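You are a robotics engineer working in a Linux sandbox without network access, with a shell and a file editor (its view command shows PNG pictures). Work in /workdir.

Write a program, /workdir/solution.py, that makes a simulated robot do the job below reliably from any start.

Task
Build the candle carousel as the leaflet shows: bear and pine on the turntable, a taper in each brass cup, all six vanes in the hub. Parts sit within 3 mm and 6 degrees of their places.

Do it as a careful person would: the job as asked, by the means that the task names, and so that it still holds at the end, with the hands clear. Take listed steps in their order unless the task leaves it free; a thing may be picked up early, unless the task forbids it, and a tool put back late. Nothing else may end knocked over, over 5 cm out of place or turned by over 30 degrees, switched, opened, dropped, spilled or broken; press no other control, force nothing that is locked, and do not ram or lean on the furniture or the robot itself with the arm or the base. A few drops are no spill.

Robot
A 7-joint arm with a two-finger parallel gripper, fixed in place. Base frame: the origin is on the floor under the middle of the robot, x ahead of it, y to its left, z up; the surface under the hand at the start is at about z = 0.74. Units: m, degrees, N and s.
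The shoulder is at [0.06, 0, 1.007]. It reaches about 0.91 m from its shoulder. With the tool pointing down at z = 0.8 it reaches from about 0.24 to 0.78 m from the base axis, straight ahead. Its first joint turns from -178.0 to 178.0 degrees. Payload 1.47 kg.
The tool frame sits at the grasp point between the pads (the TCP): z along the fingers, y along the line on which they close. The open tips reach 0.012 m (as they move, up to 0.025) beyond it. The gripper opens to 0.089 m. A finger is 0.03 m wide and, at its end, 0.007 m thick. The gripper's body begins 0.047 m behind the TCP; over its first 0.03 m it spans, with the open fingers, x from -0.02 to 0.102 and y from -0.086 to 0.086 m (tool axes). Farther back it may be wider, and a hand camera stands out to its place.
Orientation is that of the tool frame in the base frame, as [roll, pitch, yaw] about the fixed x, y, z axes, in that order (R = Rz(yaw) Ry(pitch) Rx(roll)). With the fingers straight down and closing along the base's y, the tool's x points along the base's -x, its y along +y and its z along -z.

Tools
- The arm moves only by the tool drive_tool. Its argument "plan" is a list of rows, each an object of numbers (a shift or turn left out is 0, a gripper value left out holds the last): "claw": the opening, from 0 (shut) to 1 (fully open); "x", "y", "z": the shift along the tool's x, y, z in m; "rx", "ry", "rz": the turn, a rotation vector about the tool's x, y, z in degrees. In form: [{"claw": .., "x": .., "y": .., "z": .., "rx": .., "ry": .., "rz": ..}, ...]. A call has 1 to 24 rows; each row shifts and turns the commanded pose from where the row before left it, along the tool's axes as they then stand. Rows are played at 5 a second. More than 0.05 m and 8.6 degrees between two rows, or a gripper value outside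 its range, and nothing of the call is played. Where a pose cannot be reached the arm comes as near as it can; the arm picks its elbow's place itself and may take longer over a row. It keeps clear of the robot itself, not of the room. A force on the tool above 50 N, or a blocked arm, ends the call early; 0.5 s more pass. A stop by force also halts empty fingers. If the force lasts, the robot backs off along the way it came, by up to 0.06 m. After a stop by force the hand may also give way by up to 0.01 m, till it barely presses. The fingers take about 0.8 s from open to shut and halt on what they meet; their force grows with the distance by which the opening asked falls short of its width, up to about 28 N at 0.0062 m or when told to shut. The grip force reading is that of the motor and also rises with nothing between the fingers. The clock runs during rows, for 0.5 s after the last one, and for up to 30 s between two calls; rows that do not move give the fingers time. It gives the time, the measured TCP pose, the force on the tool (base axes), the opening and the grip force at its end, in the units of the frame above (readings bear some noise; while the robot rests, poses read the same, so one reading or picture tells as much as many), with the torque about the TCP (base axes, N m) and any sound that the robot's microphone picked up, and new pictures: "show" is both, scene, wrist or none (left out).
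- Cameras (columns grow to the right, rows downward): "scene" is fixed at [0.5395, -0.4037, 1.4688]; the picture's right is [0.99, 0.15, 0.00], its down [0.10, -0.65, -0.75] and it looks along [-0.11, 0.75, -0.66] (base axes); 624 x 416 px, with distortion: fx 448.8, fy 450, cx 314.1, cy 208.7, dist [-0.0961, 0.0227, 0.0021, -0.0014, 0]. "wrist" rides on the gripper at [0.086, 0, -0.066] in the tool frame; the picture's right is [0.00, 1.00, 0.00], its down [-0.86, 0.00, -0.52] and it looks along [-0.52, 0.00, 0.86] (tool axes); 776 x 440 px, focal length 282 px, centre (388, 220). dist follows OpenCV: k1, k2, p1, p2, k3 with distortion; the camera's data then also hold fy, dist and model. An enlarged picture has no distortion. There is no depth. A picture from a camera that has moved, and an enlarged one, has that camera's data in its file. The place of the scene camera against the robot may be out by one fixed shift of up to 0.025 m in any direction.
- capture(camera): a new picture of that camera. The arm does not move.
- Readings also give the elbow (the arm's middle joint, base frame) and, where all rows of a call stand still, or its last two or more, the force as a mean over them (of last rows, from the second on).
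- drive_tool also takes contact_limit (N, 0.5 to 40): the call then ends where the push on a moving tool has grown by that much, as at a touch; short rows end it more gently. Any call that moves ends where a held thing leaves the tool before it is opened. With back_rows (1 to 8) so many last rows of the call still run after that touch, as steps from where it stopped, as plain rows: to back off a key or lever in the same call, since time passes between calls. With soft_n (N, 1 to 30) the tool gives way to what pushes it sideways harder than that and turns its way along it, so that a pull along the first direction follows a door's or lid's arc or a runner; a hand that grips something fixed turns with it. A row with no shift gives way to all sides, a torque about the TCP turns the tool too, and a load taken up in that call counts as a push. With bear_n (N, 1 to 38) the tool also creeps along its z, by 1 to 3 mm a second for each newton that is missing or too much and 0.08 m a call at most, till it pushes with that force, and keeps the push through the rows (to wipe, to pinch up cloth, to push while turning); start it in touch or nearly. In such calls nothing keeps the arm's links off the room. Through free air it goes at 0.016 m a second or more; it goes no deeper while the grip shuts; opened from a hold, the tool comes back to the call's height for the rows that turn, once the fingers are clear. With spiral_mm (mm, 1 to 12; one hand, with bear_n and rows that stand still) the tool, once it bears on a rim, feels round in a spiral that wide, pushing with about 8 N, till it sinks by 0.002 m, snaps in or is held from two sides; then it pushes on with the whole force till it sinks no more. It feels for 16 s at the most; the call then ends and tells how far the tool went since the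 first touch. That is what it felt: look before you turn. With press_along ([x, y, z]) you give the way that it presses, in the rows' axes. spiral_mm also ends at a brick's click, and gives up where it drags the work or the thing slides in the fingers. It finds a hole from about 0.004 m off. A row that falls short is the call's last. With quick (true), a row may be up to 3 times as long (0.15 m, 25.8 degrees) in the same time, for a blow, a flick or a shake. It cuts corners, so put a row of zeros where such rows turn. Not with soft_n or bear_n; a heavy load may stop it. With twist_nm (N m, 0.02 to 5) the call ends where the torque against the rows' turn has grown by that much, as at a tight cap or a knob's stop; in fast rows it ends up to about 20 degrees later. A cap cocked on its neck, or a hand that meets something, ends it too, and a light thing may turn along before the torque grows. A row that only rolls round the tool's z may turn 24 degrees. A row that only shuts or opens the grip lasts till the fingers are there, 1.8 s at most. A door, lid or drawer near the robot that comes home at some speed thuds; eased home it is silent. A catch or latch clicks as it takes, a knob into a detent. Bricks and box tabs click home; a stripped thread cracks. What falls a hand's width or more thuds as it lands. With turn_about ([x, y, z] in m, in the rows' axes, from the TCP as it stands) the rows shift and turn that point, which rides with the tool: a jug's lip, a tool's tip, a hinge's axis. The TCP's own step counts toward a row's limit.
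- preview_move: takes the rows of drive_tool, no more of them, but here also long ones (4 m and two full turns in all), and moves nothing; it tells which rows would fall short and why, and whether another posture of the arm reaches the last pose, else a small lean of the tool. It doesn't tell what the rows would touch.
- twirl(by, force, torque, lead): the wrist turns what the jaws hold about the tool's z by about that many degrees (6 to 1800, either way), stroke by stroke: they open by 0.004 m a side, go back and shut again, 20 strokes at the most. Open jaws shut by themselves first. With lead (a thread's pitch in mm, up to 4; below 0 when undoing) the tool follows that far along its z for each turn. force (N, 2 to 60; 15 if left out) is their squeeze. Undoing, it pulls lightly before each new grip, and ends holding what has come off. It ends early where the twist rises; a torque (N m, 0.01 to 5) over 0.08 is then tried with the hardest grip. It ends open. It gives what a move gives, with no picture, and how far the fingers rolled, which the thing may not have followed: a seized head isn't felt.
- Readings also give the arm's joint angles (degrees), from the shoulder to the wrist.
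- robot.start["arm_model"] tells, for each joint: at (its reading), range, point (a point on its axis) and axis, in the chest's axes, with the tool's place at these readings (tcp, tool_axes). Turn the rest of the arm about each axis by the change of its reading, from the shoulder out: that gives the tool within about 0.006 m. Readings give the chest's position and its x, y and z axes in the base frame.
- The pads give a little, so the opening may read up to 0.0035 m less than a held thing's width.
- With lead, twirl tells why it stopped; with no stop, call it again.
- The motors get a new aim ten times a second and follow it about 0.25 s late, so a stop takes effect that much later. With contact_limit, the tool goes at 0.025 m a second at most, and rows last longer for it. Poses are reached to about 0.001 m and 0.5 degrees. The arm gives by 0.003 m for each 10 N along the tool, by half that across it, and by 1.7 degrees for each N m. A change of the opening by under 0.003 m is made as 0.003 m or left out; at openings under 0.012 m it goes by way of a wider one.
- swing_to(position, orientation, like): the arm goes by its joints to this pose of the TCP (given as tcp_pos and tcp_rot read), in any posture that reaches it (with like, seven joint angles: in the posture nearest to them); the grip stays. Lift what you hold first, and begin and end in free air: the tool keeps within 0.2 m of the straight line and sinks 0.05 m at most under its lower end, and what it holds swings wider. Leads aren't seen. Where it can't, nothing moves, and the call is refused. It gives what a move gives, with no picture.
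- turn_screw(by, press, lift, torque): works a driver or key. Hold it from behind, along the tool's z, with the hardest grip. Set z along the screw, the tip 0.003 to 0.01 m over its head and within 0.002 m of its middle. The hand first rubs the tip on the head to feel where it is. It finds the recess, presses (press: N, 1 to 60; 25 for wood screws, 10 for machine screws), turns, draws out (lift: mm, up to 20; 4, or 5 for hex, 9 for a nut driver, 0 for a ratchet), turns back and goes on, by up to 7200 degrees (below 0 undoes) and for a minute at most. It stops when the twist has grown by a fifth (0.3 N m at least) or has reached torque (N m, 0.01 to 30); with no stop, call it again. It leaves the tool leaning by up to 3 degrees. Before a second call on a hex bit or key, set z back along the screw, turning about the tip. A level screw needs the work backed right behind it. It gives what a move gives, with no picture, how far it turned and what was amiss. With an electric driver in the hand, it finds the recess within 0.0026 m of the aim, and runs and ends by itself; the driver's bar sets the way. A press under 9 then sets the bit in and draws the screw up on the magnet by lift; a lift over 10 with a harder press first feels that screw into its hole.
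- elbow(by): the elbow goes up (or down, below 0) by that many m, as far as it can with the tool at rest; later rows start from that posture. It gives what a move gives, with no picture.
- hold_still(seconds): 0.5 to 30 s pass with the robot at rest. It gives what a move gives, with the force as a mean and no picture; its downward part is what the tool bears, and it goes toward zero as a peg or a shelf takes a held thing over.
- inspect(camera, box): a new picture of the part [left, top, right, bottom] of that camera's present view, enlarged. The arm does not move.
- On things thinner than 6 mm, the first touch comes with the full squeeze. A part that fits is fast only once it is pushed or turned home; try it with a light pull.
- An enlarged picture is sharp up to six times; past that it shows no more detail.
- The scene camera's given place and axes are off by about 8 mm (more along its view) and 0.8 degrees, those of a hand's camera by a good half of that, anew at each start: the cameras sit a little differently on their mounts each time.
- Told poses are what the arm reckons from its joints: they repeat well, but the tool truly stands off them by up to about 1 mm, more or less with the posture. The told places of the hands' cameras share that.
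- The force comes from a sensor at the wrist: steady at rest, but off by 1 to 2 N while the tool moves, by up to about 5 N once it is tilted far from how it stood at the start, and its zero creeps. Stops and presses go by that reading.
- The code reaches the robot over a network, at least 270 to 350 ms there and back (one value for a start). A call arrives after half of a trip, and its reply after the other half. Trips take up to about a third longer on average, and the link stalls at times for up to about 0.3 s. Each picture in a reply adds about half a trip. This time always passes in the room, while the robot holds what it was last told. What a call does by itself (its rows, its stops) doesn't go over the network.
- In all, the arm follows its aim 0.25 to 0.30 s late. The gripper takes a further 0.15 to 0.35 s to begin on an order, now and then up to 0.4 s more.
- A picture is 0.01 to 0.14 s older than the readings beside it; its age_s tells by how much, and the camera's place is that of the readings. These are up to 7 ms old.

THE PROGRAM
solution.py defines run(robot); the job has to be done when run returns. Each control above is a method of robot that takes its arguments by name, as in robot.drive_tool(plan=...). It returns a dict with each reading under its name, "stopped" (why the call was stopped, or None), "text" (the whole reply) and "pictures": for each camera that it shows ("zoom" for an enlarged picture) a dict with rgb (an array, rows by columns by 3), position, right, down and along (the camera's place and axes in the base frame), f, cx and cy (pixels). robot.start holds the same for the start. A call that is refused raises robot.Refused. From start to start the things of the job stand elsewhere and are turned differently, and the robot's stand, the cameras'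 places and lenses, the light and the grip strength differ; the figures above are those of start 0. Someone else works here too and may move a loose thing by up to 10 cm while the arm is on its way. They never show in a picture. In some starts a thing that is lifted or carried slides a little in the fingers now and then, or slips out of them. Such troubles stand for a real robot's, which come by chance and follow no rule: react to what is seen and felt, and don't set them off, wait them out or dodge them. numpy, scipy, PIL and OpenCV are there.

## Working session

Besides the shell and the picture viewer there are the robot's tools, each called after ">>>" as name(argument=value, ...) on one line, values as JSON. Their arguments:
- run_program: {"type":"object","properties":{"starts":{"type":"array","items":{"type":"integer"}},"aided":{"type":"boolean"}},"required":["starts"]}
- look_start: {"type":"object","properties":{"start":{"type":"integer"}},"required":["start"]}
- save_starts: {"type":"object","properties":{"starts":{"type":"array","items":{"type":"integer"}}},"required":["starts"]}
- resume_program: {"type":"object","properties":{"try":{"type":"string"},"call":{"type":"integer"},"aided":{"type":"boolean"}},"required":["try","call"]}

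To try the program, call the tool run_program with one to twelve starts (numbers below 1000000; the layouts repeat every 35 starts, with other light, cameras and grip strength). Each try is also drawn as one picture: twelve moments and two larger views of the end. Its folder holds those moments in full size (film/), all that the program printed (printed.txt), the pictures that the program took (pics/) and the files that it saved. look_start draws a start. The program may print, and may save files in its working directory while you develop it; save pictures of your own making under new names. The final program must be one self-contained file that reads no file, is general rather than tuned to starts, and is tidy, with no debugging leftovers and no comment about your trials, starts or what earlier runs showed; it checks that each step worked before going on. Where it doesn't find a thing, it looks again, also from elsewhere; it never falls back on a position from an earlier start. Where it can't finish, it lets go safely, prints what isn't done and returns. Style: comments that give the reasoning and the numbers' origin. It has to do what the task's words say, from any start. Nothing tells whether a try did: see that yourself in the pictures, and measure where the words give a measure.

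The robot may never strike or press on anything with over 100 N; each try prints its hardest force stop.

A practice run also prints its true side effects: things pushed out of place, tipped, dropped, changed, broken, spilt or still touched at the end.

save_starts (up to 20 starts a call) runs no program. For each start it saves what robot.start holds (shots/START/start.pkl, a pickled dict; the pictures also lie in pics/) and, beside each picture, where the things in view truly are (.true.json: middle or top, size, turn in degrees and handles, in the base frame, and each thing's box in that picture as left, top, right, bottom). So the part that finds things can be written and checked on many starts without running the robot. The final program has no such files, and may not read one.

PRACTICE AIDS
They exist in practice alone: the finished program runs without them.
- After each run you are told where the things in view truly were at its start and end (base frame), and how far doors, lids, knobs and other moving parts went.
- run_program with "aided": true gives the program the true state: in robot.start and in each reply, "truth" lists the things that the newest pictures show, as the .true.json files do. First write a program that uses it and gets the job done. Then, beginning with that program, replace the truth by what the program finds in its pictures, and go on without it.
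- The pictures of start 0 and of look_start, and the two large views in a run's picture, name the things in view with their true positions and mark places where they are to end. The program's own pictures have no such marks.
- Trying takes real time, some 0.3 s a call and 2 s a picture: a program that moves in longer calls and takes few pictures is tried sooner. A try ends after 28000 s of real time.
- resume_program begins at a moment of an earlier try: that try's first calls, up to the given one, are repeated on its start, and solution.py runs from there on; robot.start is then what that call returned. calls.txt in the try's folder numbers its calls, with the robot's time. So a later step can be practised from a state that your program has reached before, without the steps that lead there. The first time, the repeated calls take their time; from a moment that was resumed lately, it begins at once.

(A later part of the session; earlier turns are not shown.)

```bash
cd /workdir && ls && ls src dev runs | head -200 && wc -l src/*.py
```

```text
__pycache__
dev
pics
runs
shots
solution.py
src
start0
dev:
_all.py
a.txt
a1.py
at.py
b.txt
build.sh
c1.py
chaos.py
crop.py
dump1.pkl
dump12.pkl
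dump27.pkl
dump39.pkl
dump4.pkl
dump40.pkl
dump41.pkl
dump42.pkl
dump44.pkl
dump45.pkl
dump46.pkl
dump47.pkl
dump49.pkl
dump57.pkl
dump59.pkl
dump68.pkl
dump71.pkl
dump72.pkl
dump73.pkl
dump75.pkl
dump76.pkl
dump77.pkl
dump78.pkl
dump8.pkl
dump9.pkl
e1.py
e2.py
e3.py
e4.py
e5.py
ed.py
f1.py
f2.py
g1.pkl
g1.py
g2.py
geo.py
h1.py
h2.py
h3.py
h3_0.pkl
h3_1.pkl
h3_2.pkl
h3_3.pkl
h3_4.pkl
h3_5.pkl
h3_6.pkl
h3_7.pkl
h3_8.pkl
h4.py
h5.py
h5_bear0.pkl
h5_bear1.pkl
h5_bear2.pkl
h5_bear3.pkl
h5_bear4.pkl
h5_hub0.pkl
h5_hub1.pkl
h5_hub2.pkl
h5_hub3.pkl
h5_hub4.pkl
h5_pine0.pkl
h5_pine1.pkl
h5_pine2.pkl
h5_pine3.pkl
h5_pine4.pkl
h5_taper0.pkl
h5_taper1.pkl
h5_taper2.pkl
h5_taper3.pkl
h5_taper4.pkl
h5_turntable0.pkl
h5_turntable1.pkl
h5_turntable2.pkl
h5_turntable3.pkl
h5_turntable4.pkl
h6.py
h7.py
h8.py
held.pkl
kin0.py
lay.py
lg.sh
lib.py
m0.jpg
m1.jpg
m2.jpg
mk_scenes.py
mont.py
ov.py
py
q5.py
q6.py
r1.py
r2.py
r3.py
r4.py
r5.py
r6.py
rb.py
refine.py
s0.txt
s1.txt
scenes.pkl
show.py
show.sh
sim.py
slides.py
sm.sh
spy.py
src_019
src_020
src_021
src_022
t1.py
t2.py
t3.py
t4.py
t5.py
t6.py
t7.py
t8.py
t9.py
th.py
v.jpg
v1.jpg
v2.jpg
v3.jpg
xlib.py

runs:
002_start1
004_start0
005_start0
006_start0
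008_start0
009_start0
010_start0
010_start12
010_start16
010_start2
010_start22
010_start28
010_start30
010_start33
010_start4
010_start5
010_start7
010_start9
011_start33
012_start0
013_start33
014_start33
015_start12
015_start16
015_start2
015_start22
015_start30
015_start4
015_start5
015_start7
015_start9
016_start2
017_start0
017_start2
018_start105
018_start45
018_start47
018_start51
018_start63
019_start106
019_start109
019_start110
019_start112
019_start114
019_start117
019_start121
019_start127
019_start135
020_start143
020_start144
020_start145
020_start146
020_start147
020_start149
020_start152
020_start163
020_start165
020_start170
020_start172
    24 src/00_head.py
    67 src/10_geometry.py
   172 src/20_shape.py
   165 src/30_kit.py
   235 src/40_arm.py
   525 src/50_vision.py
   406 src/60_scene.py
   594 src/70_planning.py
   237 src/80_lookout.py
   303 src/90_builder.py
  2728 total
```

```bash
cd /workdir && cat src/00_head.py src/10_geometry.py src/20_shape.py src/30_kit.py
```

```text
"""Build the candle carousel in the order of its leaflet.

Turntable on the pin, bear and pine in its rings, tapers in the cups, hub on the
spigot, three alternate vanes, then the other three.

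Everything is found with the hand camera: a survey from above gives rough places,
and models of the parts are then fitted to the edges in enlarged pictures. Each
part is looked at just before it is taken, again in the fingers together with the
seat it goes into, and once more after it is let go.
"""
import collections
import contextlib
import functools
import itertools

import cv2
import numpy as np
from scipy import ndimage
from scipy.spatial import ConvexHull, cKDTree
from scipy.spatial.transform import Rotation


class Setback(Exception):
    """A step went wrong in a way that a fresh look and another attempt may mend."""


# ---------------------------------------------------------------------------
# Rigid motions (4 x 4 matrices, metres; angles in degrees unless told)
# ---------------------------------------------------------------------------

MM = 0.001
UP = np.array([0.0, 0.0, 1.0])


def pose(R=np.eye(3), p=(0, 0, 0)):
    T = np.eye(4)
    T[:3, :3], T[:3, 3] = R, p
    return T


def shift(x=0.0, y=0.0, z=0.0):
    return pose(p=(x, y, z))


def turn(vector):
    """Rotation matrix of a rotation vector in radians."""
    return cv2.Rodrigues(np.array(vector, float))[0]


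def turn_vector(R):
    return Rotation.from_matrix(R).as_rotvec()


def rot(axis, degrees):
    return pose(turn(np.eye(3)["xyz".index(axis)] * np.radians(degrees)))


def inv(T):
    return pose(T[:3, :3].T, -T[:3, :3].T @ T[:3, 3])


def apply(T, points):
    return np.asarray(points) @ T[:3, :3].T + T[:3, 3]


def unit(v):
    return v / np.maximum(np.linalg.norm(v, axis=-1, keepdims=True), 1e-12)


def nudge(T, step):
    """T shifted by step[:3] and turned about its own origin by step[3:] (outer axes)."""
    return pose(turn(step[3:]) @ T[:3, :3], T[:3, 3] + step[:3])


def heading(T):
    return np.degrees(np.arctan2(T[1, 0], T[0, 0]))


def lean(T):
    """Angle between the frame's z and the vertical."""
    return np.degrees(np.arccos(np.clip(T[2, 2], -1, 1)))


def gap(A, B):
    """Distance and angle between two poses."""
    return (np.linalg.norm(A[:3, 3] - B[:3, 3]),
            np.degrees(np.linalg.norm(turn_vector(A[:3, :3].T @ B[:3, :3]))))


def wrap(degrees, period=360.0):
    return (degrees + period / 2) % period - period / 2


# ---------------------------------------------------------------------------
# Shapes: edges to fit, convex solids to hide and to bump, all given in mm
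# ---------------------------------------------------------------------------

COLOURS = ("table", "wood", "red", "amber", "green", "black", "white", "steel")


def circle(radius, count, centre=(0, 0)):
    a = np.arange(count) * 2 * np.pi / count
    return np.c_[np.cos(a), np.sin(a)] * radius + centre


def rectangle(x0, x1, y0, y1):
    return np.array([(x0, y0), (x1, y0), (x1, y1), (x0, y1)], float)


def level(points, z):
    return np.c_[points, np.full(len(points), z)]


def convex_pieces(outline):
    """Cut an anticlockwise outline into triangles (ear clipping), unless it is convex."""
    def left(a, b, c):
        return (b - a)[..., 0] * (c - a)[..., 1] - (b - a)[..., 1] * (c - a)[..., 0]

    if (left(np.roll(outline, 1, 0), outline, np.roll(outline, -1, 0)) >= 0).all():
        return [outline]
    rest, pieces = list(outline), []
    while len(rest) > 3:
        for i in range(len(rest)):
            a, b, c = rest[i - 1], rest[i], rest[(i + 1) % len(rest)]
            p = np.array(rest)
            within = (left(a, b, p) > 1e-9) & (left(b, c, p) > 1e-9) & (left(c, a, p) > 1e-9)
            if left(a, b, c) > 1e-9 and not within.any():
                pieces.append(np.array([a, b, c]))
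                del rest[i]
                break
        else:
            break
    return pieces + [np.array(rest)]


def skin(hull, spacing):
    """Points on a convex hull, one for each cube of that size; corners come first."""
    points = [hull.points[hull.vertices]]
    for corners in hull.points[hull.simplices]:
        count = int(np.ptp(corners, axis=0).max() / spacing * 1.5) + 1
        i, j = np.triu_indices(count + 1)
        points.append(np.c_[i, j - i, count - j] / count @ corners)
    points = np.vstack(points)
    cubes = np.floor(points / spacing + 0.51).astype(int) @ (1, 2 ** 12, 2 ** 24)
    return points[np.unique(cubes, return_index=True)[1]]


class Shape:
    """A part as the camera sees it.

    An edge is a row of: both ends, the normals of its two faces, the widths of
    these faces, whether it only shows as an outline (the side of something
    round) and its colour.
    """

    def __init__(self, colour):
        self.colour = colour
        self.rows, self.hulls, self.hull_colours = [], [], []

    def add_edges(self, a, b, n1, n2, w1, w2, soft=False, colour=None, frame=np.eye(4)):
        one = np.ones((len(a), 1))
        R = frame[:3, :3].T
        self.rows.append(np.hstack([
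            apply(frame, a * MM), apply(frame, b * MM), one * n1 @ R, one * n2 @ R,
            one * np.reshape(w1, (-1, 1)) * MM, one * np.reshape(w2, (-1, 1)) * MM,
            one * soft, one * COLOURS.index(colour or self.colour)]))

    def add_solid(self, points, colour=None, frame=np.eye(4)):
        self.hulls.append(apply(frame, np.array(points, float) * MM))
        self.hull_colours.append(COLOURS.index(colour or self.colour))
        return self

    def prism(self, outline, z0, z1, colour=None, frame=np.eye(4)):
        """An anticlockwise outline drawn out from z0 to z1."""
        a = np.array(outline, float)
        b = np.roll(a, -1, 0)
        length = np.linalg.norm(b - a, axis=1)
        side = level(unit(b - a)[:, ::-1] * (1, -1), 0)
        across = np.ptp(a, axis=0).min()
        for z, face in ((z0, -UP), (z1, UP)):
            self.add_edges(level(a, z), level(b, z), side, face, z1 - z0, across,
                           colour=colour, frame=frame)
        self.add_edges(level(a, z0), level(a, z1), side, np.roll(side, 1, 0), length,
                       np.roll(length, 1), colour=colour, frame=frame)
        for piece in convex_pieces(a):
            self.add_solid(np.r_[level(piece, z0), level(piece, z1)], colour, frame)
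        return self

    def lathe(self, profile, centre=(0, 0), colour=None, count=48, smooth=False):
        """A turned piece; the profile lists (radius, height) from the bottom up. A smooth one
        shows only its outline."""
        p = np.array([(0, profile[0][1]), *profile, (0, profile[-1][1])], float)
        length = np.linalg.norm(np.diff(p, axis=0), axis=1)
        slope = unit(np.diff(p, axis=0))
        out = unit(circle(1, count) + np.roll(circle(1, count), -1, 0))
        normals = [level(out * dz, -dr) for dr, dz in slope]
        rings = [level(circle(r, count, centre), z) for r, z in p]
        for i in range(1, len(p) - 1):
            self.add_edges(rings[i], np.roll(rings[i], -1, 0), normals[i - 1], normals[i],
                           length[i - 1], length[i], smooth, colour)
            if p[i + 1, 1] > p[i, 1]:
                self.add_edges(rings[i], rings[i + 1], normals[i], np.roll(normals[i], 1, 0),
                               length[i], length[i], True, colour)
                self.add_solid(np.r_[rings[i][::3], rings[i + 1][::3]], colour)
        return self

    def hole(self, outline, z, face=UP, colour=None):
        """The mouth of a hole in a level face."""
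        a = level(outline, z)
        self.add_edges(a, np.roll(a, -1, 0), face, face, 10, 10, colour=colour)
        return self

    def done(self, spacing=2.5):
        """Work out the solids' planes, and a cloud of surface points `spacing` mm apart."""
        self.edges = np.vstack(self.rows) if self.rows else np.zeros((0, 16))
        hulls = [ConvexHull(points) for points in self.hulls]
        planes = [np.unique(hull.equations.round(6), axis=0) for hull in hulls]
        self.planes = np.vstack(planes)
        self.first_plane = np.cumsum([0] + [len(p) for p in planes[:-1]])
        self.corners = np.vstack(self.hulls)
        self.centre = (self.corners.min(0) + self.corners.max(0)) / 2
        self.radius = np.linalg.norm(self.corners - self.centre, axis=1).max()
        if spacing:
            skins = [skin(hull, spacing * MM) for hull in hulls]
            middles, counts = [s.mean(0) for s in skins], [len(s) for s in skins]
            self.mass_centre = np.average([(s.min(0) + s.max(0)) / 2 for s in skins], axis=0,
                                          weights=[hull.volume for hull in hulls])
            self.cloud = np.vstack(skins)
            self.core = 0.6 * self.cloud + 0.4 * np.repeat(middles, counts, axis=0)
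            self.cloud_colours = np.repeat(self.hull_colours, counts)
        return self

    def resting(self, down):
        """The stable pose on a level surface in which `down` points most nearly down."""
        hull = ConvexHull(self.corners)
        normals, heights = hull.equations[:, :3], -hull.equations @ np.r_[self.mass_centre, 1]
        # A face is stable where the foot of the centre of mass lies within the hull.
        feet = self.mass_centre + normals * heights[:, None]
        stable = (feet @ normals.T + hull.equations[:, 3]).max(1) < 0.01 * MM
        face = np.argmax(np.where(stable, normals @ down, -9))
        axis = unit(np.cross(normals[face], -UP) + (1e-9, 0, 0))
        R = turn(axis * np.arccos(np.clip(-normals[face, 2], -1, 1)))
        return pose(R, (0, 0, -hull.equations[face, 3]))

    def hides(self, points, eye):
        """Which points (own frame) lie behind or within this shape, seen from the eye."""
        reach = np.linalg.norm(eye - points, axis=1)
        ray = (eye - points) / reach[:, None]
        hidden = np.zeros(len(points), bool)
        near = np.linalg.norm(np.cross(self.centre - points, ray), axis=1) < self.radius
        # The solids are shrunk by 0.1 mm, so that an edge is not hidden by its own faces.
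        height = points[near] @ self.planes[:, :3].T + self.planes[:, 3] + 0.1 * MM
        rate = ray[near] @ self.planes[:, :3].T
        t = -height / np.where(np.abs(rate) < 1e-9, 1e-9, rate)
        enter = np.maximum.reduceat(np.where(rate < -1e-9, t, 0), self.first_plane, axis=1)
        leave = np.minimum.reduceat(np.where(rate >= -1e-9, t, 9), self.first_plane, axis=1)
        hidden[near] = (np.maximum(enter, 0) < np.minimum(leave, reach[near, None])).any(1)
        return hidden

    def clearance(self, points):
        """A lower bound of each point's distance (own frame); below 0 within."""
        height = points @ self.planes[:, :3].T + self.planes[:, 3]
        return np.maximum.reduceat(height, self.first_plane, axis=1).min(1)


# ---------------------------------------------------------------------------
# The kit: sizes in mm, measured on the parts; z is up as they are built in
# ---------------------------------------------------------------------------

TABLE = 0.74                # the work surface, as given with the robot
UPRIGHT = rot("x", 90)      # stands an outline up in the x-z plane
CUPS = [rot("z", 90 + 120 * k) @ shift(94.2 * MM, 0, 25 * MM) for k in range(3)]
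RINGS = [rot("z", 180 * k) @ shift(39 * MM, 0, 6 * MM) @ rot("z", -90) for k in range(2)]
SOCKETS = [rot("z", 60 * k) @ shift(19.1 * MM, 0, 18 * MM) for k in range(6)]
WASHER = shift(z=28 * MM)   # where the turntable sits on the base
COLLAR = shift(z=135 * MM)  # where the hub sits on the turntable
BORES = [shift(55 * MM * k, 0, 6 * MM) for k in (-1, 0, 1)]
SLOTS = [shift(-12.8 * MM, 65 * MM * k, 24.7 * MM) @ rot("y", 5) for k in (-1, 0, 1)]


def base_shape():
    shape = Shape("red").lathe([(115, 0), (115, 16), (110, 22)], count=96)
    shape.lathe([(11, 22), (11, 28)], colour="amber")
    shape.lathe([(3, 28), (3, 77), (1.5, 79)], colour="steel")
    for cup in CUPS:
        centre = cup[:2, 3] / MM
        shape.lathe([(16, 22), (16, 23), (13, 23), (13, 40)], centre, "amber")
        shape.hole(circle(11.1, 24, centre), 40, colour="amber")
    return shape.done(4)


def turntable_shape():
    shape = Shape("wood").lathe([(60, 0), (60, 6), (9, 6), (9, 123.1), (13, 130.4), (13, 135),
                                 (5, 135), (5, 149.1), (3.8, 151)])
    for ring in RINGS:
        centre = ring[:2, 3] / MM
        shape.lathe([(17.1, 6), (17.1, 11.7)], centre).hole(circle(15.3, 24, centre), 11.7)
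    return shape.done()


def figure_shape(outline, colour):
    """A flat figure on a round foot. The foot's chamfer lies in the shade and shows no edge."""
    shape = Shape("wood").lathe([(14, 1.6), (14, 9.8)])
    shape.add_solid(np.r_[level(circle(12.5, 16), 0), level(circle(14, 16), 1.6)])
    return shape.prism(outline, -3.9, 3.9, colour, UPRIGHT).done()


def pine_shape():
    half = [(3.9, 10), (3.9, 18.5), (18.9, 18.5), (7.9, 34.5), (14.9, 34.5), (4.9, 50.5), (9.9, 50.5)]
    return figure_shape(half + [(0, 67.8)] + [(-x, z) for x, z in reversed(half)], "green")


def bear_shape():
    return figure_shape([
        (-18.7, 10), (-14.2, 10), (-11.2, 22.1), (-7.4, 10), (-2, 10), (-5, 22.4), (2.1, 23),
        (2.3, 10), (6.6, 10), (8.7, 22), (11.4, 10), (18, 10), (15.3, 14.1), (14.4, 25.2),
        (19.3, 27.6), (25, 27.7), (26.5, 29.7), (23.3, 34.8), (17.9, 38.1), (17.3, 41.2),
        (14.7, 39.9), (9.1, 44.5), (3.6, 41.8), (-5.2, 43.3), (-13, 42.4), (-17.6, 36.7),
        (-19.1, 27.7)], "black")


def taper_shape():
    shape = Shape("amber").lathe([(9, 2.2), (9, 75.8), (3, 85.3)], smooth=True)
    shape.add_solid(np.r_[level(circle(7, 16), 0), level(circle(9, 16), 2.2)])
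    return shape.lathe([(0.8, 85.3), (0.8, 91.3)], colour="steel", smooth=True).done()


def hub_shape():
    shape = Shape("red").lathe([(28.3, 0), (28.3, 18)]).hole(circle(5.5, 24), 18)
    for socket in SOCKETS:
        mouth = level(rectangle(-4.25, 4.25, -4.25, 4.25), 0) * MM
        shape.hole(apply(socket, mouth)[:, :2] / MM, 18)
    return shape.hole(circle(5.5, 24), 0, -UP).done()


def vane_shape():
    """The origin is where the peg leaves the shank; x runs out to the blade."""
    shape = Shape("wood").prism(rectangle(-4, 4, -3.9, 3.9), -11.5, 0)
    shape.add_solid(np.r_[level(rectangle(-4, 4, -3.9, 3.9), -11.5),
                          level(rectangle(-2.5, 2.5, -2.4, 2.4), -13)])
    shape.prism(rectangle(-4, 42, -3.9, 3.9), 0, 11.7)
    blade = [(36, -9), (92, -23), (104, -13), (107, 0), (104, 13), (92, 23), (36, 9)]
    return shape.prism(blade, -1.4, 1.4, frame=shift(z=6 * MM) @ rot("x", 30)).done()


def block_shape():
    shape = Shape("wood").prism(rectangle(-85, 85, -25, 25), 0, 22)
    for bore in BORES:
        shape.hole(circle(10.2, 24, bore[:2, 3] / MM), 22)
    return shape.done(3)


def holder_shape():
    shape = Shape("wood").prism(rectangle(-32.5, 32.5, -90, 90), 0, 8)
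    shape.prism(rectangle(-24.6, -2.4, -90, 90), 8, 24)
    for slot in SLOTS:
        shape.hole(rectangle(-4.25, 4.25, -4.25, 4.25) + slot[:2, 3] / MM, 24)
    return shape.done(3)


def leaflet_shape():
    """A card that leans back; its foot lies behind it, out of the arm's way."""
    card = [(-97, 0), (-94.5, 0), (47, 265), (45, 266)]
    return Shape("white").prism(card, -210, 210, frame=rot("z", 90) @ UPRIGHT).done(8)


def spins(step, period):
    return [rot("z", angle) for angle in range(0, period, step)]


class Kind:
    """A sort of thing.

    period: the turn about z after which it looks the same (0 if it is round).
    doubts: moves that change its looks so little that a fit has to try each of them.
    downs:  the sides that it may rest on, the usual one first; None is standing upright.
            flips counts the quarter turns from each of them to the usual one.
    slack:  how far it may lean when it is let go, and still fall onto that side.
    entry:  how far (mm) it sinks from first touching its seat to sitting in it.
    nose:   the point (mm) that meets the seat first.
    """

    def __init__(self, name, count, shape, period, doubts=(np.eye(4),), downs=(None,), slack=0,
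                 entry=0, nose=(0, 0, 0)):
        self.name, self.count, self.shape = name, count, shape
        self.period, self.doubts, self.slack = period, doubts, slack
        self.rests = [np.eye(4) if down is None else shape.resting(down) for down in downs]
        self.flips = [round(lean(rest @ inv(self.rests[0])) / 90) for rest in self.rests]
        self.entry, self.nose = entry * MM, np.array(nose) * MM
        # Propped on something it may lean any way. These are close enough together for a fit.
        askew = [rot("y", angle) @ spin for angle in range(25, 180, 26) for spin in spins(45, period or 1)]
        self.attitudes = self.rests + [shift(z=-apply(T, shape.corners)[:, 2].min()) @ T for T in askew]


def rolled(angle):
    """A vane's turn about the middle line of its shank."""
    return shift(z=6 * MM) @ rot("x", angle) @ shift(z=-6 * MM)


# A vane may lie propped on something, rolled and pitched about the middle of its blade.
PROPPED = [shift(0.07, 0, 0.006) @ rot("y", pitch) @ rot("x", roll) @ shift(-0.07, 0, -0.006)
           for pitch in (0, 14, -14, -28) for roll in (0, 25, -25)]
# The taper's point, and the turn about the middle of its straight part that swaps its ends.
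POINT = Shape("amber").lathe([(4, 79), (3, 83)]).done(1.5)
END_FOR_END = shift(z=78 * MM) @ rot("x", 180)
BASE = Kind("base", 1, base_shape(), 120, spins(15, 120))
TURNTABLE = Kind("turntable", 1, turntable_shape(), 180, spins(15, 180), [None, (1, 0, 0.3)], 36, 51)
# A fallen figure mostly lies flat, but it is thick enough to stay on any edge of its outline.
BEAR = Kind("bear", 1, bear_shape(), 360, spins(180, 360),
            [None, (0, 1, 0), (0, -1, 0), (-1, 0, 0), (0.9, 0, -0.5), (-0.9, 0, -0.5), (0.9, 0, 0.5),
             (0, 0, 1)], 18, 5.7)
PINE = Kind("pine", 1, pine_shape(), 180, downs=[None, (0, 1, 0), (1, 0, 0.3), (1, 0, -0.3)],
            slack=18, entry=5.7)
TAPER = Kind("taper", 3, taper_shape(), 0, downs=[None, (1, 0, 0)], entry=15)
HUB = Kind("hub", 1, hub_shape(), 60, spins(15, 60), [None, (1, 0, 0), (0, 0, 1)], 9, 16)
VANE = Kind("vane", 6, vane_shape(), 360, PROPPED, [(0, 0, -1), (0, 1, 0), (0, -0.5, 0.87)], 27, 13,
            nose=(0, 0, -13))
BLOCK = Kind("candle block", 1, block_shape(), 180)
HOLDER = Kind("vane holder", 2, holder_shape(), 360,
              [spin @ shift(y=y * MM) for spin in spins(180, 360) for y in (0, -14, 14)])
LEAFLET = Kind("leaflet", 1, leaflet_shape(), 360)
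# In the order of the search: what is easy to tell comes first, and then explains the rest.
KINDS = (BASE, LEAFLET, TURNTABLE, HUB, TAPER, HOLDER, BLOCK, BEAR, PINE, VANE)
# The steps of the leaflet: each kind of part, what it goes onto, and the seats there.
STEPS = {TURNTABLE: (BASE, [WASHER]), BEAR: (TURNTABLE, RINGS), PINE: (TURNTABLE, RINGS),
         TAPER: (BASE, CUPS), HUB: (TURNTABLE, [COLLAR]), VANE: (HUB, SOCKETS)}
# Where the kit keeps some of its parts.
STORES = {VANE: (HOLDER, SLOTS), TAPER: (BLOCK, BORES)}
```

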